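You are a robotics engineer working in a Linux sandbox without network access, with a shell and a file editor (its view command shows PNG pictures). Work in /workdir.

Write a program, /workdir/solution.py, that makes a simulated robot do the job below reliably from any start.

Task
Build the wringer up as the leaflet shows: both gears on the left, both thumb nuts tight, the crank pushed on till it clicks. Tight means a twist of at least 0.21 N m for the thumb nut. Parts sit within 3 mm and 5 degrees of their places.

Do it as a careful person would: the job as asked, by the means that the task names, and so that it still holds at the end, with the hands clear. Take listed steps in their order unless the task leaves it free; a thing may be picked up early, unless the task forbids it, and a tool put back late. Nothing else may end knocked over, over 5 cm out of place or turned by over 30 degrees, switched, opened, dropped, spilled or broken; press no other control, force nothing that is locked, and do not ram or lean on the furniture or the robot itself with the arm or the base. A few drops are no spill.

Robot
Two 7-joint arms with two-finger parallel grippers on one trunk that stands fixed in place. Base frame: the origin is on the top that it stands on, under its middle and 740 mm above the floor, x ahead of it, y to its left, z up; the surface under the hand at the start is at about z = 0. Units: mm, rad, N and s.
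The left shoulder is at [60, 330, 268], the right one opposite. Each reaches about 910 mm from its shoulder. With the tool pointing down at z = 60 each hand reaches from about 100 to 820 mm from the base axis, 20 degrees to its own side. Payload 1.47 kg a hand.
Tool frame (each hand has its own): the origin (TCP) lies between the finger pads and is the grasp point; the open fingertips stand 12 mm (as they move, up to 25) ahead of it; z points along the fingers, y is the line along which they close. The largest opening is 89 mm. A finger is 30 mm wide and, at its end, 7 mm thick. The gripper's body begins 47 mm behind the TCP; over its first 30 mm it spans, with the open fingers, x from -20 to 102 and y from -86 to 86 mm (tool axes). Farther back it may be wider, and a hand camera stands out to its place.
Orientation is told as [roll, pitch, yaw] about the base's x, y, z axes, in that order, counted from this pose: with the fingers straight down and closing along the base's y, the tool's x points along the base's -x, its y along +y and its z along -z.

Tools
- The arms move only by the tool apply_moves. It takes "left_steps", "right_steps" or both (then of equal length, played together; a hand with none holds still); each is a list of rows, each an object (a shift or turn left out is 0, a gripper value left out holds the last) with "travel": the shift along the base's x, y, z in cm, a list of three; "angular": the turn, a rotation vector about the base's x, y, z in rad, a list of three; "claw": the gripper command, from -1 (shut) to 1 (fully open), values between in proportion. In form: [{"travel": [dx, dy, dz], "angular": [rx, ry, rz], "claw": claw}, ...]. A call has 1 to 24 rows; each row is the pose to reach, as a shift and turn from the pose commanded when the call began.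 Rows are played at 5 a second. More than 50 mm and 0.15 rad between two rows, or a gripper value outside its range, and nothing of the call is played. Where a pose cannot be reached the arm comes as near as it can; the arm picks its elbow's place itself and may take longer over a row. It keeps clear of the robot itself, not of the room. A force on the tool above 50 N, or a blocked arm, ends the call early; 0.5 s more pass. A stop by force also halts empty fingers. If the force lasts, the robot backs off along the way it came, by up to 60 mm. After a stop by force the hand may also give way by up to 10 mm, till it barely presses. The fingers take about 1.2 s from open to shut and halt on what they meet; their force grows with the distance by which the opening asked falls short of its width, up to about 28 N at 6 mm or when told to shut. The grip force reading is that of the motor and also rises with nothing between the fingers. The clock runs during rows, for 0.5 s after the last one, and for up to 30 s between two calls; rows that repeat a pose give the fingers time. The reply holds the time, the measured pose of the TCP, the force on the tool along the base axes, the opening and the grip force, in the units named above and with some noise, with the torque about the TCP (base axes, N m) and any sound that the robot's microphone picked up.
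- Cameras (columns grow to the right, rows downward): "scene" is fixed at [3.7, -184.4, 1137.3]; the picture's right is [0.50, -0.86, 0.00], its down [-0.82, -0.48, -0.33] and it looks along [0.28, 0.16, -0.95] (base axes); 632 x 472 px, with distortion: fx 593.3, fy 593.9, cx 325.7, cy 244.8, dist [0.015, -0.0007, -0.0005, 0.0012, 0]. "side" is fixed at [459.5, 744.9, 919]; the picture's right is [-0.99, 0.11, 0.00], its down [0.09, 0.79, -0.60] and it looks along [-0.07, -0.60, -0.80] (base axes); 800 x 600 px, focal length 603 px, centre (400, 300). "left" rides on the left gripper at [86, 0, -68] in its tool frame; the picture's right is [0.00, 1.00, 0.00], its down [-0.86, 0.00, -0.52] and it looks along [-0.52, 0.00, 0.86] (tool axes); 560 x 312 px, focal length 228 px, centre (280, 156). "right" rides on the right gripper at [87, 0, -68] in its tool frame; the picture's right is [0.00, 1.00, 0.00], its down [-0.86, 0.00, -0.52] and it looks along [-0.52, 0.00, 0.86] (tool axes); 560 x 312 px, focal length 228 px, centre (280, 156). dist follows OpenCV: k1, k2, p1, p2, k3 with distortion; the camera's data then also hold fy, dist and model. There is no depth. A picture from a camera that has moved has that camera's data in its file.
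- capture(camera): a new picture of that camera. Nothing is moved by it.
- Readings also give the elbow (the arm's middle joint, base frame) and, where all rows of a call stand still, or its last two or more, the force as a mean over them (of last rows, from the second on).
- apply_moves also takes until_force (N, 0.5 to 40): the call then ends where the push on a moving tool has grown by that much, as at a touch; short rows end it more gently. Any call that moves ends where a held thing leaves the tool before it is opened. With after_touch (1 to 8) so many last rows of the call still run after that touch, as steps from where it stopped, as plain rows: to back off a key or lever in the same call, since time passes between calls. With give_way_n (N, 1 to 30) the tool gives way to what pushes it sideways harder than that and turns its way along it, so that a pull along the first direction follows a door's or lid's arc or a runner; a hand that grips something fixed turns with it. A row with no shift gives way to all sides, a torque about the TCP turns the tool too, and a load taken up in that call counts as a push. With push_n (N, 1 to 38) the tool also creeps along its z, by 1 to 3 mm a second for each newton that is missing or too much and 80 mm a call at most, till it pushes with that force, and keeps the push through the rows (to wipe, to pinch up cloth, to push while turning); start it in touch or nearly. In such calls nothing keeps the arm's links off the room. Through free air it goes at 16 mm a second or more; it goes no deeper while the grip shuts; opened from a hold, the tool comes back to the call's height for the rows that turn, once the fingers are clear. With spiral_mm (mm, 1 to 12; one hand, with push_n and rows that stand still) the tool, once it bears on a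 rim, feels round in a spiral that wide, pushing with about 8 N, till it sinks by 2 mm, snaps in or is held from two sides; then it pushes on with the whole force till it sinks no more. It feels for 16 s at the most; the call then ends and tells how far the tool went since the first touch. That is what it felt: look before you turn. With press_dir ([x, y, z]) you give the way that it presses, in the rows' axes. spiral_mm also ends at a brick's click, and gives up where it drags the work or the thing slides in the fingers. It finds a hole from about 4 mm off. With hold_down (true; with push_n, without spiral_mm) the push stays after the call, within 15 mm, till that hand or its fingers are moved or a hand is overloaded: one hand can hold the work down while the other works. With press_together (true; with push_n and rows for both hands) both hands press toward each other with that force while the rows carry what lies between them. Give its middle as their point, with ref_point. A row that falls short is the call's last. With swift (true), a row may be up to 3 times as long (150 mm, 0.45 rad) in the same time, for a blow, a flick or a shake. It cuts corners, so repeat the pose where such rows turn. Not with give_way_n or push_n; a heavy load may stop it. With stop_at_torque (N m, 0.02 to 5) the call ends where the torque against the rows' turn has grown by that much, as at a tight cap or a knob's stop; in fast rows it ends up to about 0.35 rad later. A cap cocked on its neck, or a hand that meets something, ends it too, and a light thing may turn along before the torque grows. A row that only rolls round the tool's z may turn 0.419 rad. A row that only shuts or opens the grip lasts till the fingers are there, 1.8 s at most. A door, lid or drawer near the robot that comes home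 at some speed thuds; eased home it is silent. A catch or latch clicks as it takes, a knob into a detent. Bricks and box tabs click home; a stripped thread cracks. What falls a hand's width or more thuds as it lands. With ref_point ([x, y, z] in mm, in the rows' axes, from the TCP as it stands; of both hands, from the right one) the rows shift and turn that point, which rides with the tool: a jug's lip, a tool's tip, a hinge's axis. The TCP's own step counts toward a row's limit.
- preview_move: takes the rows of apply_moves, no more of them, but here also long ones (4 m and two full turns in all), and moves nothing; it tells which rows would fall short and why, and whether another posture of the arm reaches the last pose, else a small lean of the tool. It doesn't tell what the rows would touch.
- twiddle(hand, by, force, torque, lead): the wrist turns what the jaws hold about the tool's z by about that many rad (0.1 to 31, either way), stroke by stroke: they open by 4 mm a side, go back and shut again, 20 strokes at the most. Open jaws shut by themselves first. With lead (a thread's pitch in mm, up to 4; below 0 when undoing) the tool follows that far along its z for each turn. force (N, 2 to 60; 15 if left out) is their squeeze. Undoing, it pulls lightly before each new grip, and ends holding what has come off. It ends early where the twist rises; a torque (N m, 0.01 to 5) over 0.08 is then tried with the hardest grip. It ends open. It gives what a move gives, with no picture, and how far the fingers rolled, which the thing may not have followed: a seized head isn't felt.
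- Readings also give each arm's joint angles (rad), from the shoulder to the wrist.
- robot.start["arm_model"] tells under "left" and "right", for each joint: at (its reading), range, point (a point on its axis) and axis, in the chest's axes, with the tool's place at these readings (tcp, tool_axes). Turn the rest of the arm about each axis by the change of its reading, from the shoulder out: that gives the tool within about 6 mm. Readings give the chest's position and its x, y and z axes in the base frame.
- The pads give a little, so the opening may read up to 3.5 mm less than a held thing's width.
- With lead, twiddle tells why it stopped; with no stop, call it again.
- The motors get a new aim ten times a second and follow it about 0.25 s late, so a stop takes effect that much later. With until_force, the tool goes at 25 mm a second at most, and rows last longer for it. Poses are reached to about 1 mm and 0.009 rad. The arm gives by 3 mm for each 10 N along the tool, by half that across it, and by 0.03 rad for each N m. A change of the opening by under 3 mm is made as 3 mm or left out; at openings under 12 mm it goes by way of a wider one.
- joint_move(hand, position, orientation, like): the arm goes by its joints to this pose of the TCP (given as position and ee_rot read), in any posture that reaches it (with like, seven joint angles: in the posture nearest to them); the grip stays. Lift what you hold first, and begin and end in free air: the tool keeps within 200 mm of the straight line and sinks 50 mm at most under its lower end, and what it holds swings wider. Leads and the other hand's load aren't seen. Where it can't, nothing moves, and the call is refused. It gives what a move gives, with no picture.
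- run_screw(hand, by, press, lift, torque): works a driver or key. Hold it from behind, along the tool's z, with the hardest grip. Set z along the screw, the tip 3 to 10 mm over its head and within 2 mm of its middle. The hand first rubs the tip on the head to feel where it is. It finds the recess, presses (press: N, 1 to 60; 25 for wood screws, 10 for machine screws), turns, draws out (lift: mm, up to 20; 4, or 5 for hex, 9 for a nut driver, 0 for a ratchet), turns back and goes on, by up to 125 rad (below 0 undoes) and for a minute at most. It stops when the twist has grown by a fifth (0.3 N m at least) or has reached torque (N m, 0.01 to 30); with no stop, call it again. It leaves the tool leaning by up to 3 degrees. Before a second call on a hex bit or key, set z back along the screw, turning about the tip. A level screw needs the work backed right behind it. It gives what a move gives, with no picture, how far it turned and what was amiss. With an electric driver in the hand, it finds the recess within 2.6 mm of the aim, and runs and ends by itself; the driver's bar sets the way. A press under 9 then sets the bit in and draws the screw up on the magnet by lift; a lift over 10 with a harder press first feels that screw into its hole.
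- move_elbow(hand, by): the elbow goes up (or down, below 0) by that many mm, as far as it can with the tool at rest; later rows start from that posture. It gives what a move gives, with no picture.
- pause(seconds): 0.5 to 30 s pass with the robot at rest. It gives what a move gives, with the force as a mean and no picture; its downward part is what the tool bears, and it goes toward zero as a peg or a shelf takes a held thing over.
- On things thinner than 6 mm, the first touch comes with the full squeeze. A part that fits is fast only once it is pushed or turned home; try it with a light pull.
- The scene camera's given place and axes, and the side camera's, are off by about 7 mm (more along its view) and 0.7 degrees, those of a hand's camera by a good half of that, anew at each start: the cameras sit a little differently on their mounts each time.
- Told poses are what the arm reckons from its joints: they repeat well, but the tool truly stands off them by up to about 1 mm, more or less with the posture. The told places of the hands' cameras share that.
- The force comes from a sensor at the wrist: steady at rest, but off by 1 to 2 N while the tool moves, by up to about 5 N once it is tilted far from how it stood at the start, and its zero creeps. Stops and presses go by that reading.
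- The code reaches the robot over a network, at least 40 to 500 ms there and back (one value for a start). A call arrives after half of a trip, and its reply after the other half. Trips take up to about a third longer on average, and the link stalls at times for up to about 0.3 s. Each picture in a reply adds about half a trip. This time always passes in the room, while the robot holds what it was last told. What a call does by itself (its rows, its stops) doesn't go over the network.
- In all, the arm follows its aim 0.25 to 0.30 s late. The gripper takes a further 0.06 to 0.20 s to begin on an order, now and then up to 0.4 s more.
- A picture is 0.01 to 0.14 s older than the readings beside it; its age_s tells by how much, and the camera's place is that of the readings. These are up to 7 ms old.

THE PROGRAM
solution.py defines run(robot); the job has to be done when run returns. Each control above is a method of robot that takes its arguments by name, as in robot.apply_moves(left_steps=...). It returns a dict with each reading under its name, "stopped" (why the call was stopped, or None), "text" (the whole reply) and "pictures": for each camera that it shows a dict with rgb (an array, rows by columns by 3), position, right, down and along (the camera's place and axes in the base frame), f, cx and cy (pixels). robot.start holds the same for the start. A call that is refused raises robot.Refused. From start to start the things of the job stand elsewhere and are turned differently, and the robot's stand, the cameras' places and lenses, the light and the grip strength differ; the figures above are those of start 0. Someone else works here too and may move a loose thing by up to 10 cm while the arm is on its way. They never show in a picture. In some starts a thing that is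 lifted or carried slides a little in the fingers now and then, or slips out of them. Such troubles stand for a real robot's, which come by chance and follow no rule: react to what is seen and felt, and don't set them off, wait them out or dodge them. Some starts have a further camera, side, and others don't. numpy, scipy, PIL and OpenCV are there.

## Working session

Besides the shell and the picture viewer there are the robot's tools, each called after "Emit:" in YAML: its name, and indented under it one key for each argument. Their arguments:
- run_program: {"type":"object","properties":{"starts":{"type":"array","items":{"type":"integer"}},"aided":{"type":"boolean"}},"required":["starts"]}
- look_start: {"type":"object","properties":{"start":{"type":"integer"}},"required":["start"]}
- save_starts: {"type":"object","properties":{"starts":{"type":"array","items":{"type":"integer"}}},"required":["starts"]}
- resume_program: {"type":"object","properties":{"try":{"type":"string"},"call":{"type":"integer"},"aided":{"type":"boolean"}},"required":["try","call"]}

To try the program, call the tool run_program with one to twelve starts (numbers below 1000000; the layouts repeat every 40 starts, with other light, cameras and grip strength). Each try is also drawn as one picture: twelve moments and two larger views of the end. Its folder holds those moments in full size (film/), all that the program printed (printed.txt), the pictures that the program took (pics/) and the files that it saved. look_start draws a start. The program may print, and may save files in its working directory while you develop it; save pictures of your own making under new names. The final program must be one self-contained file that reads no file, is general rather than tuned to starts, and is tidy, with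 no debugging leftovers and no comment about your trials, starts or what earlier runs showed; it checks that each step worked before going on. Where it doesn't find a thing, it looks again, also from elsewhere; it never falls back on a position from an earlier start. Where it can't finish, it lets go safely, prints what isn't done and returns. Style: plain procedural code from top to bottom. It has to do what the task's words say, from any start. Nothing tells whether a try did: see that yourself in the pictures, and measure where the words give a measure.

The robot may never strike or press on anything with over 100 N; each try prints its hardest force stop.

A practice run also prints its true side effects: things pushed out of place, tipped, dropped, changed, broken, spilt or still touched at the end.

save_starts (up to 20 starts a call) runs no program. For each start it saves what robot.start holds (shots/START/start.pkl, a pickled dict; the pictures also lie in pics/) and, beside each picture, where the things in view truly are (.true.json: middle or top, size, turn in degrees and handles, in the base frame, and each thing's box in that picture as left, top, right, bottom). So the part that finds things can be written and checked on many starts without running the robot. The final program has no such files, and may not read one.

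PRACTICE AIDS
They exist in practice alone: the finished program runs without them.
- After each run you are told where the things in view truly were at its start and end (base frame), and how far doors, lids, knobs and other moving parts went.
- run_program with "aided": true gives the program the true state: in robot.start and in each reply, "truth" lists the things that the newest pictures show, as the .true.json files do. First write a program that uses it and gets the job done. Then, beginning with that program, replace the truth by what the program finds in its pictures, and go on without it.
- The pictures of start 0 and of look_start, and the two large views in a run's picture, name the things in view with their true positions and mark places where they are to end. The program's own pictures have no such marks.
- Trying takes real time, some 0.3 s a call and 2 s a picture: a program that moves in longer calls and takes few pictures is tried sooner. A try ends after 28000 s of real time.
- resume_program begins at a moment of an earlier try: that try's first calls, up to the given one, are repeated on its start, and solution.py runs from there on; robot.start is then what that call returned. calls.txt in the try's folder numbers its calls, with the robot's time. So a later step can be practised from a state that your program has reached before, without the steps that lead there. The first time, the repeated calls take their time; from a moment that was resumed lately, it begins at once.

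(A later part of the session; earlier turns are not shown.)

```bash
cd /workdir; cat src/00_head.py src/10_geom.py src/20_parts.py
```

```text
"""Builds the bench wringer in the order of its leaflet.

The hand cameras find the frame and the parts and fit solid models to their edges. One hand carries
each part to just above its place, both cameras measure it there against the frame, and it goes in
under a force guard. Lengths are in mm, poses are 4 x 4 matrices in the base frame.
"""
import contextlib
import functools
import itertools
from types import SimpleNamespace as Record

import cv2
import numpy as np
from scipy.ndimage import map_coordinates
from scipy.sparse.csgraph import shortest_path
from scipy.spatial.transform import Rotation

HANDS = ("left", "right")
OTHER = {"left": "right", "right": "left"}
X, Y, Z = np.eye(3)
FINGERS_DOWN = np.diag([-1.0, 1.0, -1.0])
WIDE_OPEN = 89.0
EDGE_STEP = 1.2
MAP_CELL = 2.5
WORK_SPAN = 570
BOTH = (1, -1)
PAIRS = list(itertools.product(BOTH, BOTH))
HOLE, STEEL, DARK, GREEN, BRASS, BLUE, RED, ORANGE, TAN, CREAM, WHITE = range(11)

world = Record()


class Setback(Exception):
    """A move or a step did not work out."""


class Refusal(Setback):
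    """The robot declined a call, and nothing moved."""


# ---------------------------------------------------------------- poses and solids

def pose(position=(0, 0, 0), rotation=np.eye(3)):
    matrix = np.eye(4)
    matrix[:3, :3], matrix[:3, 3] = rotation, position
    return matrix


def shift(x=0, y=0, z=0):
    return pose((x, y, z))


def turn(axis, degrees):
    return pose(rotation=Rotation.from_rotvec(np.radians(degrees) * np.asarray(axis, float)).as_matrix())


def unit(vectors):
    vectors = np.asarray(vectors, float)
    return vectors / np.maximum(np.linalg.norm(vectors, axis=-1, keepdims=True), 1e-9)


def invert(matrix):
    return pose(-matrix[:3, 3] @ matrix[:3, :3], matrix[:3, :3].T)


def carry(matrix, points):
    return points @ matrix[:3, :3].T + matrix[:3, 3]


def nudge(matrix, change):
    """The pose after a shift and a turn in its own axes."""
    return matrix @ pose(change[:3], Rotation.from_rotvec(change[3:]).as_matrix())


def difference(start, end):
    """The shift and the rotation vector, in base axes, from one pose to another."""
    return end[:3, 3] - start[:3, 3], Rotation.from_matrix(end[:3, :3] @ start[:3, :3].T).as_rotvec()


def apart(first, second):
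    return float(np.linalg.norm(first[:3, 3] - second[:3, 3]))


def blend(start, end, share):
    travel, spin = difference(start, end)
    return pose(start[:3, 3] + share * travel, Rotation.from_rotvec(share * spin).as_matrix() @ start[:3, :3])


def squared_up(columns):
    left, _, right = np.linalg.svd(np.column_stack(columns))
    return left @ right


def box(x0, x1, y0, y1, z0, z1, tint):
    low, high = np.array([x0, y0, z0], float), np.array([x1, y1, z1], float)
    return [*(low + high) / 2, *np.abs(high - low) / 2, -1, tint]


def rod(axis, a, b, radius, start, end, tint):
    """A cylinder along axis 0, 1 or 2; a and b are its other two coordinates."""
    return [*np.insert([float(a), b], axis, (start + end) / 2),
            *np.insert([float(radius), radius], axis, abs(end - start) / 2), axis, tint]


def solid(pieces):
    rows = np.array(pieces, float)
    centre, half, axis = rows[:, :3], rows[:, 3:6], rows[:, 6].astype(int)
    return Record(centre=centre, half=half, axis=axis, tint=rows[:, 7].astype(int),
                  round=(axis[:, None] >= 0) & (axis[:, None] != np.arange(3)),
                  low=(centre - half).min(0), high=(centre + half).max(0), balls=None, creases=None, hulls=None)


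def distance(shape, points):
    """Signed distance of points from a solid, in the solid's own axes."""
    offset = np.abs(points[:, None] - shape.centre)
    radial = np.sqrt((offset ** 2 * shape.round).sum(2, keepdims=True))
    over = np.where(shape.round, radial, offset) - shape.half
    outside = (np.maximum(over, 0) ** 2 * np.where(shape.round, 0.5, 1)).sum(2)
    return (np.sqrt(outside) + np.minimum(over.max(2), 0)).min(1)


def crossing(start, ray):
    """Where rays enter and leave the cube of half side one."""
    near, far = (-1 - start) / ray, (1 - start) / ray
    return np.maximum(np.minimum(near, far).max(-1), 0), np.minimum(np.maximum(near, far).min(-1), 1)


def blocked(shape, eye, points, grow=-0.2):
    """Which points the solid hides from the eye."""
    ray, size = eye - points + 1e-9, (shape.high - shape.low) / 2 + grow
    hit = np.less(*crossing((points - (shape.high + shape.low) / 2) / size, ray / size))
    half = np.maximum(shape.half + grow, 0.01)
    start, ray = (points[hit, None] - shape.centre) / half, ray[hit, None] / half
    enter, leave = crossing(start, ray)
    a, b = (ray * ray * shape.round).sum(2) + 1e-12, (ray * start * shape.round).sum(2)
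    gap = b * b - a * ((start * start * shape.round).sum(2) - 1)
    root = np.sqrt(np.maximum(gap, 0))
    hit[hit] = ((gap > 0) & (np.maximum(enter, (-b - root) / a) < np.minimum(leave, (-b + root) / a))).any(1)
    return hit


def balls(shape):
    """Rows of x, y, z and radius that fill a solid."""
    if shape.balls is None:
        rows = []
        for centre, half, curved, tint in zip(shape.centre, shape.half, shape.round, shape.tint):
            radius = half.min()
            if tint != HOLE:
                counts = np.ceil(2 * (half - radius) / max(1.4 * radius, 7)).astype(int) + 1
                grid = np.array(list(itertools.product(
                    *(np.linspace(radius - h, h - radius, n) for h, n in zip(half, counts)))))
                reach = np.linalg.norm(grid * curved, axis=1, keepdims=True)
                grid = np.where(curved, grid * np.minimum(1, (half - radius) / np.maximum(reach, 1e-6)), grid)
                rows += [[*(centre + point), radius] for point in grid]
        shape.balls = np.array(rows)
    return shape.balls


def hulls(shape):
    """For each piece, 24 points that span it."""
    if shape.hulls is None:
        ring = np.radians(np.arange(24) // 2 * 30)
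        drum = np.column_stack([np.tile(BOTH, 12), np.cos(ring), np.sin(ring)])
        cube = np.array(list(itertools.product(BOTH, repeat=3)) * 3)
        shape.hulls = np.array([centre + half * (cube if axis < 0 else np.roll(drum, axis, 1))
                                for centre, half, axis in zip(shape.centre, shape.half, shape.axis)])
    return shape.hulls


def spaced(half):
    count = max(int(2 * half / EDGE_STEP), 1)
    return ((np.arange(count) + 0.5) / count * 2 - 1)[:, None] * half


def edge_rows(points, along, outward, tint):
    return np.column_stack([points, *np.broadcast_arrays(along, outward, points)[:2], np.full(len(points), tint)])


def creases(shape):
    """Rows of point, direction, outward direction and tint along the solid's sharp edges."""
    if shape.creases is None:
        rows = []
        for centre, half, axis, tint in zip(shape.centre, shape.half, shape.axis, shape.tint):
            lines = []
            for index in range(3):
                along, first, second = np.roll(np.eye(3), -index, 0)
                if axis < 0:
                    lines += [(centre + spaced(half[index]) * along + (a * first + b * second) * half,
                               along, a * first, b * second) for a, b in PAIRS]
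                elif axis == index:
                    angles = spaced(np.pi * (half @ first)) / (half @ first)
                    radial = np.cos(angles) * first + np.sin(angles) * second
                    lines += [(centre + (radial + end * along) * half, np.cross(along, radial), radial, end * along)
                              for end in BOTH]
            for points, along, first, second in lines:
                sharp = sum(distance(shape, points + 0.08 * (a * first + b * second)) < 0 for a, b in PAIRS) == 1
                outward, shade = (-first, shape.tint[0]) if tint == HOLE else (unit(first + second), tint)
                rows.append(edge_rows(points, along, outward, shade)[sharp])
        shape.creases = np.vstack(rows)
    return shape.creases


def limbs(shape, eye):
    """The same rows along the lines where round pieces turn away from the eye."""
    rows = [np.zeros((0, 10))]
    for centre, half, axis, tint in zip(shape.centre, shape.half, shape.axis, shape.tint):
        along, first, second = np.roll(np.eye(3), -axis, 0)
        a, b = (eye - centre) @ first, (eye - centre) @ second
        if axis >= 0 and tint != HOLE and np.hypot(a, b) > 1.05 * (half @ first):
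            for angle in np.arctan2(b, a) + np.array(BOTH) * np.arccos((half @ first) / np.hypot(a, b)):
                radial = np.cos(angle) * first + np.sin(angle) * second
                rows.append(edge_rows(centre + spaced(half[axis]) * along + radial * half, along, radial, tint))
    return np.vstack(rows)


def corners(shape):
    return np.array(list(itertools.product(*zip(shape.low, shape.high))))


def middle(thing):
    return carry(thing.pose, (thing.shape.low + thing.shape.high) / 2)


# ---------------------------------------------------------------- the things of the job

HALF_TURNS = [turn(Z, 0), turn(Z, 180)]
ROLLS = [turn(Y, angle) for angle in (0, 12, -12, 22, -22)]
ALL_TURNS = [turn(Z, angle) for angle in range(0, 360, 30)]


def fingertip(width):
    """How far the fingertips stand ahead of the TCP at this opening."""
    return np.sqrt(55 ** 2 - (width / 2 - 9) ** 2) - 30


@functools.cache
def gripper(width, camera=True):
    tip, pad = fingertip(width), width / 2
    swing = np.arcsin((pad - 9) / 55) + 0.42
    pieces = []
    for side in BOTH:
        root, joint = np.array([pad + 11, tip - 45]), np.array([pad + 26, tip - 61])
        knuckle = np.array([35 + 51 * np.sin(swing), -91 + 51 * np.cos(swing)])
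        pieces += [box(-15.5, 15.5, side * pad, side * (pad + 7.5), tip - 39, tip, DARK),
                   box(-8.5, 8.5, side * (pad + 4), side * (pad + 13.5), tip - 45, tip - 10, DARK),
                   rod(0, side * root[0], root[1], 6.5, -13, 13, DARK)]
        pieces += [rod(0, side * y, z, 8, -8, 8, DARK)
                   for y, z in ((root + joint) / 2, joint, (joint + knuckle) / 2, knuckle)]
    pieces += [box(-21, 21, -52, 52, -59, -47, WHITE), box(-27, 27, -54, 54, -107, -53, WHITE),
               box(-38, 38, -50, 50, -165, -89, WHITE), box(-62, -32, -20, 20, -125, -83, DARK)]
    if camera:
        pieces += [box(72, 108, -16, 16, -100, -63, DARK), box(36, 80, -10, 10, -132, -95, DARK)]
    return solid(pieces)


def grasp(tips, closing, approach, width):
    """A way to hold a part: the tool's pose in the part's axes, with the fingertips' middle at tips."""
    closing, approach = unit(closing), unit(approach)
    axes = np.column_stack([np.cross(closing, approach), closing, approach])
    return Record(pose=pose(np.asarray(tips) - approach * fingertip(width), axes), width=width)


def from_above(height, width, raised):
    """Grasps across y with the fingertips at a height: upright, and leaning with the tips raised by so much."""
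    return [grasp((0, 0, height + raised * abs(side)), Y, 0.36 * side * X - Z, width) for side in (0, *BOTH)]


def channel(height):
    """The four flanges by which a fork or a block rides on the posts."""
    return [box(a * 11, a * 18, b * 8, b * 11.5, 0, height, BRASS) for a, b in PAIRS]


def roller(tint, shaft_end):
    return [rod(1, 0, 0, 18, -95, 95, tint), rod(1, 0, 0, 6, -shaft_end, 125, STEEL),
            rod(1, 0, 0, 18.5, 124, 134, STEEL)]


def kind(name, tint, pieces, grasps=(), count=1, rests=(), twins=HALF_TURNS[:1], turns=360, rack=0,
         pinches=(), ready=-Z):
    """A kind of thing, in the axes that it has in the wringer.

    grasps are those that can fit it; rests are the directions that can point down when it lies,
    from the usual one on, and ready is the one that it is fitted from; twins are the turns that leave it as it is; turns is
    the range in degrees over which it looks different; rack is the height of its rack; pinches are
    the middle, the direction and the width of each pair of faces that the pads can hold.
    """
    return Record(name=name, tint=tint, shape=solid(pieces), grasps=list(grasps), count=count,
                  rests=[unit(down) for down in rests or [-Z]], twins=twins, turns=turns, rack=rack,
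                  pinches=list(pinches), ready=ready)


FRAME = kind("frame", GREEN, [box(-62, 62, -126, 126, 0, 10, GREEN)] + [
    piece for s in BOTH for piece in (
        box(-27, 27, s * 103, s * 117, 9, 76, GREEN), box(-25, 25, s * 91.5, s * 95.5, 9, 15, GREEN),
        box(s * 43.5, s * 47.5, -60, 60, 9, 15, GREEN), rod(2, 20, s * 110, 4, 159, 182, STEEL),
        rod(2, -20, s * 110, 4, 159, 173, STEEL))] + [
    piece for a, s in PAIRS for piece in (
        box(a * 13, a * 27, s * 103, s * 117, 75, 160, GREEN), box(a * 26, a * 76, s * 103, s * 117, 74, 88, GREEN),
        rod(2, a * 58, s * 110, 3, 87, 100, STEEL))])
LEAFLET = kind("leaflet", WHITE, [box(0, 3, -210, 210, 0, 299, WHITE)], rests=[(0.47, 0, -0.883)])
LEAFLET_STAND = solid([box(z * 0.53 - 5, 195, -212, 212, z, z + 27, WHITE) for z in range(0, 265, 27)])
CRADLE = solid([box(-27, 27, s * 52, s * 68, -30, 0, DARK) for s in BOTH] + [box(-37, 37, -70, 70, -30, -25, DARK)])
RACK = solid([box(-36, 36, s * 58, s * 76, -12, -0.5, DARK) for s in BOTH] + [box(-36, 36, -70, 70, -12, -8, DARK)])

PAN = kind("drip pan", WHITE,
           [box(-41, 41, -89, 89, 0, 2.5, WHITE)] + [box(s * 39, s * 42, -90, 90, 0, 20, WHITE) for s in BOTH]
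           + [box(-42, 42, s * 87, s * 90, 0, 20, WHITE) for s in BOTH],
           [grasp((40.5, -12 * s, 7.5), s * X, -Z, 3) for s in BOTH], twins=HALF_TURNS, turns=180,
           pinches=[((s * 40.5, 0, 13), X, 3) for s in BOTH] + [((0, s * 88.5, 13), Y, 3) for s in BOTH])
FORK = kind("bearing fork", BRASS,
            [box(-12, 12, -11.5, 11.5, 0, 6, BRASS)] + [box(s * 7, s * 12, -11.5, 11.5, 0, 50, BRASS) for s in BOTH]
            + channel(50), from_above(39.5, 23, 1), count=2, rests=[-Z, X, Y, Z], twins=HALF_TURNS,
            turns=180, pinches=[((0, 0, 25), Y, 23), ((0, 0, 25), X, 36)])
ROLLER_GRASPS = [grasp((0, -10 * s, -8), s * X, -Z, 36) for s in BOTH]
DRIVEN = kind("driven roller", ORANGE, roller(ORANGE, 143), ROLLER_GRASPS, twins=ROLLS, rack=12,
              pinches=[((0, 0, 0), X, 36)])
TOP = kind("top roller", CREAM, roller(CREAM, 126), ROLLER_GRASPS, twins=ROLLS, rack=12,
           pinches=[((0, 0, 0), X, 36)])
BLOCK = kind("pressure block", BRASS,
             [box(-12, 12, -11.5, 11.5, 0, 12, BRASS), rod(2, 0, 0, 4, 11, 22, STEEL)] + channel(12),
             from_above(6, 23, 1.5), count=2, rests=[-Z, X, Y], twins=HALF_TURNS, turns=180,
             pinches=[((0, 0, 7), Y, 23), ((0, 0, 7), X, 36)])
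SPRING = kind("pressure spring", BLUE, [rod(2, 0, 0, 8.2, 1.8, 16.2, BLUE), rod(2, 0, 0, 6.2, 0, 18, BLUE)],
              from_above(10.5, 17, 0), count=2, rests=[-Z, X], twins=ALL_TURNS, turns=0,
              pinches=[((0, 0, 9), Y, 17)])
BAR = kind("top bar", RED,
           [box(-28, 28, -122, 122, 0, 10, RED)] + [rod(2, a * 20, s * 110, 5, -0.12, 10.12, HOLE) for a, s in PAIRS],
           [grasp((0, 0, 0), s * X, -Z, 56) for s in BOTH], turns=180, rack=12,
           pinches=[((0, 0, 5), X, 56)])
NUT = kind("thumb nut", BRASS, [rod(2, 0, 0, 13.7, 0, 13, BRASS), rod(2, 0, 0, 4, -0.12, 13.12, HOLE)],
           [grasp((0, 0, 3), Y, -Z, 27)], count=2, rests=[-Z, X], twins=ALL_TURNS, turns=0,
           pinches=[((0, 0, 6.5), Y, 27)])
BOARD = kind("feed board", TAN,
             [box(-21, 21, -122, 122, 0, 8, TAN)] + [rod(2, 0, s * 110, 4, -0.12, 8.12, HOLE) for s in BOTH],
             [grasp((0, y, 2 - y / 30), s * X, -y / 150 * Y - Z, 42) for s in BOTH for y in (0, 30)],
             count=2, rests=[-Z, (1, 0, -1.8), (-1, 0, -1.8)], turns=180, rack=12, pinches=[((0, 0, 4), X, 42)])
CRANK = kind("crank", RED,
             [rod(1, 0, 0, 12, -22, 0, RED), box(-6.4, 6.4, -18.8, -5.8, -70, 0, RED),
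              rod(1, 0, -70, 10, -19.5, -2, RED), rod(1, 0, -70, 8.6, -32, -19, DARK),
              rod(1, 0, -70, 9.9, -45, -31, DARK), rod(1, 0, -70, 11, -66, -44, DARK),
              rod(1, 0, -70, 7.5, -70, -65, DARK)],
             [grasp((0, -1 - 15.5 * np.sin(lean) - 3, -4 * np.sin(lean)), X, (0, np.cos(lean), -np.sin(lean)), 24)
              for lean in (0.2, 0.35, 0.5)],
             rests=[X, -X, Y], ready=Y, pinches=[((0, -55, -70), Z, 23), ((0, -11, 0), X, 24)])
FAMILIES = [BOARD], [BAR], [DRIVEN], [TOP], [PAN], [CRANK], [FORK, BLOCK, NUT], [SPRING]
KINDS = sum(FAMILIES, [])


def step(name, kind, seat, clear, entry, way=Z, release=None, push=10, aside=0):
    """A step of the leaflet, in the frame's axes.

    The part is let go at release, which is its seat unless told. It comes there along the way, first
    stopping so many mm off to be clear of the frame, and again just before its entry. Where it could
    settle to either side, it is moved aside along x before it is let go.
    """
    return Record(name=name, kind=kind, seat=seat, release=seat if release is None else release, way=way,
                  stops=(clear, (clear + entry) / 2, entry, entry / 2, 0), push=push, aside=aside)


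SIDES = (("left", 110), ("right", -110))
BOARD_LEAN = 24.5
STEPS = [
    step("drip pan", PAN, shift(0, 0, 10), 205, 12),
    *(step(f"{side} bearing fork", FORK, shift(0, y, 76), 135, 90) for side, y in SIDES),
    step("driven roller", DRIVEN, shift(0, 0, 88), 135, 52, aside=-0.7),
    step("top roller", TOP, shift(0, 0, 124), 100, 16, aside=1.2),
    *(step(f"{side} pressure block", BLOCK, shift(0, y, 130), 73, 28, release=shift(0, y, 138), push=0, aside=-2)
      for side, y in SIDES),
    *(step(f"{side} spring", SPRING, shift(-0.5, y, 142), 70, 22, push=4) for side, y in SIDES),
    step("top bar", BAR, shift(0, 0, 160), 52, 28),
    *(step(f"{side} thumb nut", NUT, shift(20, y, 170), 32, 6, release=shift(20, y, 182), push=5) for side, y in SIDES),
    *(step(f"{side} feed board", BOARD, shift(s * 58, 0, 88), 65, 10, turn(Y, s * BOARD_LEAN)[:3, 2],
           shift(s * 58, 0, 100) @ turn(Y, s * BOARD_LEAN) @ shift(z=-3), 0)
      for side, s in (("near", -1), ("far", 1))),
    step("crank", CRANK, shift(0, -124, 88), 60, 16, -Y, shift(0, -134, 88))]
```

```bash
cd /workdir; cat src/30_arm.py src/35_move.py
```

```text
# ---------------------------------------------------------------- the arms and the room that they need

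# Link, place from the shoulder with all joints at zero, and radius; the left arm is the mirror image.
ARM_BALLS = np.array([
    (0, 0, 0, -290, 68), (0, 0, 0, -230, 47), (0, 0, 0, -190, 47), (0, 0, 0, -150, 47), (1, 0, 0, -100, 47),
    (1, 0, 5, -50, 51), (1, 0, 10, 0, 56), (2, 0, 68, 0, 57), (2, 0, 66, 55, 56), (2, 0, 55, 110, 55),
    (2, 0, 15, 155, 50), (2, 0, 0, 190, 48), (3, 5, 0, 225, 48), (3, 45, 10, 280, 55), (4, 52, -50, 293, 48),
    (4, 35, -52, 345, 46), (4, 0, -45, 395, 45), (4, -25, -5, 430, 47), (4, -25, 0, 465, 43),
    (5, -25, -20, 510, 32), (5, -25, -48, 550, 27), (5, -25, -48, 590, 28), (5, -25, -35, 635, 42),
    (6, -25, 20, 635, 45), (6, -65, 0, 632, 43), (6, -101, 0, 635, 45), (6, -101, 0, 675, 43),
    (6, -101, 0, 710, 41)])
ARM_LINKS = ARM_BALLS[:, 0]
MAST = solid([rod(2, 0, 0, 60, 0, 160, DARK), box(-90, 35, -45, 45, 150, 260, DARK)]
             + [rod(2, -25 - 0.25 * (z - 204), 0, 35, z - 40, z + 40, DARK) for z in range(280, 720, 80)]
             + [box(-250, 120, -260, 260, 760, 1200, DARK)])
CLUTTER = Record(shape=solid([box(-200, 1200, -1500, 1500, -50, 45, DARK)]), pose=np.eye(4))
PARKED = np.array([1.3, -0.15, -1.9, 1.5, 0, 1.9, 0.7])
TRANSIT_GAP = 20
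ARM_GAP = 25
WRIST_ROLL = 2.3


def model_arm(start, hand):
    model, chest = start["arm_model"][hand], np.array(start["chest position"])
    axes, points = unit(model["axis"]), np.array(model["point"]) + chest
    twists = np.zeros((7, 4, 4))
    twists[:, :3, :3] = [np.cross(np.eye(3), axis) for axis in axes]
    twists[:, :3, 3] = np.cross(points, axes)
    arm = Record(axes=axes, points=points, twists=twists, at=np.array(model["at"]), shoulder=points[1],
                 limits=np.array(model["range"]).T, tool=pose(model["tcp"] + chest, squared_up(model["tool_axes"])))
    arm.limits[:, 4] = -WRIST_ROLL, WRIST_ROLL
    places = ARM_BALLS[:, 1:4] * [1, -np.sign(arm.shoulder[1]), 1] + arm.shoulder
    upright = link_poses(arm, np.zeros((1, 7)))[0]
    arm.balls = np.array([[*carry(invert(upright[link]), place), 1] for link, place in zip(ARM_LINKS, places)])
    return arm


def link_poses(arm, joints):
    angles = (joints - arm.at)[:, :, None, None]
    steps = np.eye(4) + np.sin(angles) * arm.twists + (1 - np.cos(angles)) * (arm.twists @ arm.twists)
    links = np.tile(np.eye(4), (len(joints), 8, 1, 1))
    for index in range(7):
        links[:, index + 1] = links[:, index] @ steps[:, index]
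    return links


def tool_poses(arm, joints):
    return link_poses(arm, joints)[:, 7] @ arm.tool


def jacobians(arm, joints):
    links = link_poses(arm, joints)
    tools = links[:, 7] @ arm.tool
    axes = (links[:, :7, :3, :3] @ arm.axes[:, :, None])[..., 0]
    points = (links[:, :7, :3, :3] @ arm.points[:, :, None])[..., 0] + links[:, :7, :3, 3]
    return tools, np.concatenate([np.cross(axes, tools[:, None, :3, 3] - points) / 300, axes], 2)


def solve(arm, target, joints, rounds, wrap=False):
    """Moves each row of joints the shortest way to the tool pose; also tells which got there in good shape."""
    for _ in range(rounds):
        tools, columns = jacobians(arm, joints)
        error = np.hstack([(target[:3, 3] - tools[:, :3, 3]) / 300,
                           Rotation.from_matrix(target[:3, :3] @ tools[:, :3, :3].transpose(0, 2, 1)).as_rotvec()])
        square = columns.transpose(0, 2, 1) @ columns
        there = np.abs(error).max(1) < 1e-3
        if there.all():
            break
        step = (columns @ np.linalg.solve(square + 1e-3 * np.eye(6), error[..., None]))[..., 0]
        joints = joints + step * np.minimum(1, 0.5 / np.maximum(np.abs(step).max(1, keepdims=True), 1e-9))
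        if wrap:
            joints[:, ::2] = (joints[:, ::2] + np.pi) % (2 * np.pi) - np.pi
            joints[:, 1::2] = np.clip(joints[:, 1::2], *arm.limits[:, 1::2])
    inside = ((joints > arm.limits[0] + 0.07) & (joints < arm.limits[1] - 0.07)).all(1)
    return joints, there & inside & (np.linalg.eigvalsh(square)[:, 0] > 0.1 ** 2)


def joints_of(hand):
    return np.array(world.reading[hand + "_joint angles"])


def tool_of(hand):
    angles = Rotation.from_euler("xyz", world.reading[hand + "_ee_rot"])
    return pose(world.reading[hand + "_position"], angles.as_matrix() @ FINGERS_DOWN)


def opening_of(hand):
    return float(np.clip(world.reading[hand + "_gripper_width"], 0, WIDE_OPEN))


def hand_balls(width, load=None):
    """The balls of a gripper and of the part in it, in tool axes."""
    rows = balls(gripper(round(width)))
    if load is None:
        return rows
    held = balls(load.shape)
    return np.vstack([rows, np.column_stack([carry(load.grip, held[:, :3]), held[:, 3]])])


def placed_balls(hand, joints, rows):
    """The centres of an arm's balls, followed by those of its hand, for each row of joints; and their radii."""
    arm = world.arms[hand]
    links = link_poses(arm, joints)
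    tools = links[:, 7] @ arm.tool
    own = (links[:, ARM_LINKS] @ arm.balls[:, :, None])[..., :3, 0]
    carried = rows[:, :3] @ tools[:, :3, :3].transpose(0, 2, 1) + tools[:, None, :3, 3]
    return np.concatenate([own, carried], 1), np.concatenate([ARM_BALLS[:, 4], rows[:, 3]])


def obstacles(without=None):
    loose = [part for part in world.parts if part is not without and part.sure and part.hand is None]
    return world.fixtures + loose


def room(points, radii, things, gap=0.0):
    """How far each ball stays from the table and, beyond the gap, from the things."""
    flat, size = points.reshape(-1, 3), np.broadcast_to(radii, points.shape[:-1]).reshape(-1)
    free, size = flat[:, 2] - size, size + gap
    for thing in things:
        local = carry(invert(thing.pose), flat)
        near = np.maximum(thing.shape.low - local, local - thing.shape.high).max(1) - size < 20
        if near.any():
            free[near] = np.minimum(free[near], distance(thing.shape, local[near]) - size[near])
    return free.reshape(points.shape[:-1])


def between(points, radii, others, other_radii):
    """The least gap between two sets of balls, for each row."""
    square = ((points ** 2).sum(-1)[..., None] + (others ** 2).sum(-1)[..., None, :]
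              - 2 * points @ others.swapaxes(-1, -2))
    return (np.sqrt(np.maximum(square, 0)) - radii[:, None] - other_radii).min((-1, -2))


def hand_margins(rows):
    """The fingers may come very near to things; the rest of the hand keeps a little more."""
    return np.where((rows[:, 2] > -55) & (rows[:, 3] < 10), 0.4, 3.5)


def hand_fits(tools, rows, things, gap):
    points = np.array([carry(tool, rows[:, :3]) for tool in tools])
    return room(points, rows[:, 3] + hand_margins(rows), things, gap).min() >= 0


def claimed(hand, joints, rows):
    """The balls that the other arm has to stay out of; it may come nearest to the fixed base."""
    points, radii = placed_balls(hand, joints, rows)
    gaps = np.concatenate([np.minimum(4 + 10 * ARM_LINKS, ARM_GAP), np.full(len(rows), ARM_GAP)])
    return points.reshape(-1, 3), np.tile(radii + gaps, len(joints))


def other_arm(hand):
    other = OTHER[hand]
    return claimed(other, joints_of(other)[None], hand_balls(opening_of(other), world.load[other]))


def own_gap(points, radii):
    """How far the links of an arm stay from each other, for each row of placed balls."""
    links = np.pad(ARM_LINKS, (0, len(radii) - len(ARM_LINKS)), constant_values=7)
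    pairs = (links >= 5, links <= 2), (links == 4, links <= 1), (links == 7, (links == 3) | (links == 4))
    return np.min([between(points[:, far], radii[far], points[:, near], radii[near]) for far, near in pairs], 0)


def slack(hand, joints, rows, things, gap, company=None):
    """How much room is left beyond what is needed, for each row of joints."""
    points, radii = placed_balls(hand, joints, rows)
    margins = np.concatenate([np.full(len(ARM_LINKS), 14), hand_margins(rows)])
    moving = slice(np.count_nonzero(ARM_LINKS < 2), None)
    return np.min([room(points[:, moving], (radii + margins)[moving], things, gap).min(1),
                   own_gap(points, radii) - 6 - gap / 2,
                   between(points, radii, *(company or world.parking[OTHER[hand]].balls)) - gap / 4], 0)


def posture(hand, path, rows, things, gap, company=None, spare=0.0):
    """The most comfortable joints that take the tool along the poses of path, or None.

    spare is the turn in rad that the last joint has to have left to either side.
    """
    arm = world.arms[hand]
    wrist = path[-1][:3, 3] - 247 * path[-1][:3, 2] - arm.shoulder
    if np.linalg.norm(wrist) > 725 or not hand_fits(path, rows, things, gap):
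        return None
    heading = np.arctan2(wrist[1], wrist[0]) * arm.axes[0, 2]
    seeds = np.array([(heading - 0.5 * swivel, -0.2, swivel, 1.9, roll, bend, spin)
                      for swivel in (0, 0.5, -0.5, 1.3, -1.3) for spin in (-2.1, 0, 2.1)
                      for roll, bend in ((0, 1.5), (1.6, 1.2), (-1.6, 1.2), (0, -0.8))])
    joints, good = solve(arm, path[-1], seeds, 25, wrap=True)
    track = [joints[good & (np.abs(joints[:, 6]) < arm.limits[1, 6] - spare)]]
    for target in path[-2::-1]:
        if len(track[0]):
            joints, good = solve(arm, target, track[0], 8)
            good &= np.abs(joints - track[0]).max(1) < 0.9
            track = [step[good] for step in [joints] + track]
    track = np.stack(track, 1)
    for joints in world.shunned[hand]:
        track = track[np.abs(track[:, 0] - joints).max(1) > 0.25]
    cost = (np.abs(track[:, -1]) @ [0.1, 0, 0.6, 0, 0.4, 0, 0.1]
            + 3 * np.maximum(0.35 - np.minimum(track - arm.limits[0], arm.limits[1] - track).min(1), 0).sum(1))
    cost += 0.15 * np.maximum(25 - own_gap(*placed_balls(hand, track[:, -1], rows)), 0) + 2 * (track[:, -1, 3] > 2.75)
    for index in np.argsort(cost)[:20]:
        if slack(hand, track[index], rows, things, gap, company).min() >= 0:
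            return Record(hand=hand, path=path, track=track[index], cost=cost[index], rows=rows)
    return None


def stride(changes):
    return np.linalg.norm(changes * [1, 1, 1, 1, 0.7, 0.7, 0.4], axis=-1)


def route(hand, goal, longest):
    """Postures from here to the goal with clear, straight joint moves between them, or None.

    longest limits the stride of the first move.
    """
    arm, start = world.arms[hand], joints_of(hand)
    rows, company = hand_balls(opening_of(hand), world.load[hand]), other_arm(hand)
    things = obstacles() + world.unknown + [CLUTTER]
    nodes = [start, goal]
    for end, height in itertools.product((start, goal), (70, 180, 300)):
        nodes.append(solve(arm, shift(z=height) @ tool_poses(arm, end[None])[0], end[None], 10)[0][0])
    shares = world.dice.uniform(-0.1, 1.1, (300, 7))
    scatter = world.dice.normal(size=(300, 7)) * np.linspace(0.1, 0.9, 300)[:, None]
    nodes = np.clip(np.vstack([nodes, start + shares * (goal - start) + scatter]),
                    arm.limits[0] + 0.03, arm.limits[1] - 0.03)
    free = slack(hand, nodes, rows, things, TRANSIT_GAP, company)
    tilts = np.arccos(np.clip(-tool_poses(arm, nodes)[:, 2, 2], -1, 1))
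    upright = tilts < tilts[:2].max() + (0.4 if world.load[hand] else np.pi)
    keep = np.flatnonzero((free >= 0) & upright | (np.arange(len(nodes)) < 2))[:70]
    nodes, free = nodes[keep], np.minimum(free[keep], 0)
    lengths = stride(nodes[:, None] - nodes) + 0.5
    lengths[0, stride(nodes - start) > longest] = np.inf

    @functools.cache
    def clear(first, second):
        sweep = np.abs(nodes[second] - nodes[first]) @ [600, 600, 500, 500, 300, 300, 130]
        share = np.linspace(0, 1, int(sweep / 25) + 3)
        joints = nodes[first] + share[:, None] * (nodes[second] - nodes[first])
        places = tool_poses(arm, joints)[:, :3, 3]
        if (np.linalg.norm(places - places[0] - share[:, None] * (places[-1] - places[0]), axis=1).max() > 170
                or places[:, 2].min() < min(places[0, 2], places[-1, 2]) - 35):
            return False
        covered = np.linalg.norm(places[:, None] - places[[0, -1]], axis=2)
        allowed = np.minimum((free[[first, second]] - 2 + 0.15 * covered).min(1), 0)
        return all((slack(hand, joints[part::4], rows, things, TRANSIT_GAP, company) >= allowed[part::4]).all()
                   for part in range(min(4, len(joints))))

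    for _ in range(500):
        before = shortest_path(lengths, indices=0, return_predecessors=True)[1]
        if before[1] < 0:
            return None
        chain = [1]
        while chain[0]:
            chain.insert(0, before[chain[0]])
        closed = next((leg for leg in itertools.pairwise(chain) if not clear(*sorted(leg))), None)
        if closed is None:
            return nodes[chain[1:]]
        lengths[closed] = lengths[closed[::-1]] = np.inf
    return None


# ---------------------------------------------------------------- moving

def act(control, **arguments):
    """Calls a control of the robot, and notices when a carried part is gone."""
    try:
        world.reading = getattr(world.robot, control)(**arguments)
    except world.robot.Refused as reason:
        raise Refusal(str(reason)) from reason
    if control in ("joint_move", "twiddle") or world.reading["stopped"]:
        world.commanded = {hand: tool_of(hand) for hand in HANDS}
    for hand, part in world.load.items():
        gone = "left the tool" in (world.reading["stopped"] or "") and opening_of(hand) < 2
        if part is not None and (gone or opening_of(hand) < part.width - 6):
            let_go(part, sure=False)
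            raise Setback(f"the {part.kind.name} left the {hand} hand")
    return world.reading


def let_go(part, sure):
    """Enters in the map that a part is no longer held."""
    world.load[part.hand] = None
    part.pose, part.hand, part.sure = tool_of(part.hand) @ part.grip, None, sure


def glide(hand, target, step=25.0, guard=None, **options):
    """Moves the tool in a straight line; tells whether it arrived without a stop."""
    if guard:
        options["until_force"] = guard
    while True:
        start = world.commanded[hand]
        travel, spin = difference(start, target)
        count = int(max(np.linalg.norm(travel) / step, np.linalg.norm(spin) / 0.08)) + 1
        shares = np.arange(1, min(count, 24) + 1) / count
        rows = [{"travel": (travel * share / 10).tolist(), "angular": (spin * share).tolist()} for share in shares]
        expected = blend(start, target, shares[-1])
        stopped = act("apply_moves", **{hand + "_steps": rows}, **options)["stopped"]
        arrived = not stopped and apart(tool_of(hand), expected) < 6
        world.commanded[hand] = blend(expected, tool_of(hand), 0.3 if arrived else 1)
        if not arrived or count <= 24:
            return arrived


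def set_opening(hand, width):
    claw = float(np.clip(2 * width / WIDE_OPEN - 1, -1, 1))
    act("apply_moves", **{hand + "_steps": [{"claw": claw}] * 2})


def go(plan):
    """Brings a hand by its joints to the start of a planned track, with the other arm out of the way."""
    hand, longest, refusals = plan.hand, np.inf, 0
    if between(*placed_balls(hand, plan.track, plan.rows), *other_arm(hand)).min() < 0:
        park(OTHER[hand])
    for attempt in range(9):
        if np.abs(joints_of(hand) - plan.track[0]).max() < 0.02:
            return
        if refusals > 1 and plan is not world.parking[hand]:
            world.shunned[hand].append(plan.track[0])
            break
        stops = route(hand, plan.track[0], longest)
        if stops is None:
            if attempt == 1 and plan is not world.parking[hand] and not world.way_out[OTHER[hand]]:
                park(OTHER[hand])
            continue
        for joints, tool in zip(stops, tool_poses(world.arms[hand], stops)):
            angles = Rotation.from_matrix(tool[:3, :3] @ FINGERS_DOWN).as_euler("xyz")
            try:
                reply = act("joint_move", hand=hand, position=tool[:3, 3].tolist(), orientation=angles.tolist(),
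                            like=joints.tolist())
            except Refusal:
                longest = max(0.6 * stride(joints - joints_of(hand)), 0.45)
                refusals += np.allclose(joints, plan.track[0])
                break
            longest = np.inf
            if reply["stopped"]:
                raise Setback(f"the {hand} arm was stopped on its way: {reply['stopped']}")
        else:
            return
    raise Setback(f"no clear way for the {hand} arm")


def park(hand):
    go(world.parking[hand])


def plan_parking(hand):
    track, rows = PARKED[None], hand_balls(WIDE_OPEN)
    return Record(hand=hand, track=track, rows=rows, balls=claimed(hand, track, rows))


def camera_pose(target, reach, heading, dip, roll=0):
    """A camera that looks at the target from a distance, along a heading and so many degrees downward."""
    level = pose(rotation=np.column_stack([-Y, -Z, X]))
    return pose(target) @ turn(Z, heading) @ turn(Y, dip) @ level @ turn(Z, roll) @ shift(z=-reach)


def aim(hand, camera, company=None):
    """A plan that puts a hand's camera at this pose, or None."""
    tool = camera @ invert(world.lenses[hand] @ world.mounts[hand])
    return posture(hand, [tool], hand_balls(WIDE_OPEN), obstacles() + world.unknown + [CLUTTER], TRANSIT_GAP, company)


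def aims(hand, target, stances, company=None):
    """The plans that look at a target from all round, for pairs of distance and dip."""
    cameras = [camera_pose(target, reach, heading, dip, roll)
               for (reach, dip), heading, roll in itertools.product(stances, range(0, 360, 45), (0, 180))]
    return list(filter(None, (aim(hand, camera, company) for camera in cameras)))


def effort(plan):
    return plan.cost + 0.15 * np.abs(plan.track[0] - joints_of(plan.hand)).max()


def go_to_any(plans):
    """Opens the hand at the first of these plans that can be reached; gives that hand in a list, or none."""
    for plan in plans[:4]:
        with contextlib.suppress(Setback):
            go(plan)
            if opening_of(plan.hand) < WIDE_OPEN - 4:
                set_opening(plan.hand, WIDE_OPEN)
            return [plan.hand]
    return []


def view_from(plans):
    return snap(*go_to_any(plans))


def wake_up(robot):
    start = robot.start
    world.robot, world.reading, world.dice = robot, start, np.random.default_rng(0)
    world.arms = {hand: model_arm(start, hand) for hand in HANDS}
    world.mounts, world.load = {hand: np.eye(4) for hand in HANDS}, dict.fromkeys(HANDS)
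    world.lenses = {hand: invert(tool_of(hand)) @ told_camera(start["pictures"][hand]) for hand in HANDS}
    world.optics = {hand: {"focal": picture["f"], "centre": np.array([picture["cx"], picture["cy"]]) - 0.5,
                           "size": np.array(picture["rgb"].shape[1::-1])}
                    for hand, picture in start["pictures"].items()}
    world.parts, world.racks, world.unknown, world.fixtures = [], [], [], [Record(shape=MAST, pose=np.eye(4))]
    world.way_out, world.shunned = dict.fromkeys(HANDS), {hand: [] for hand in HANDS}
    world.commanded = {hand: tool_of(hand) for hand in HANDS}
    world.parking = {hand: plan_parking(hand) for hand in HANDS}
```

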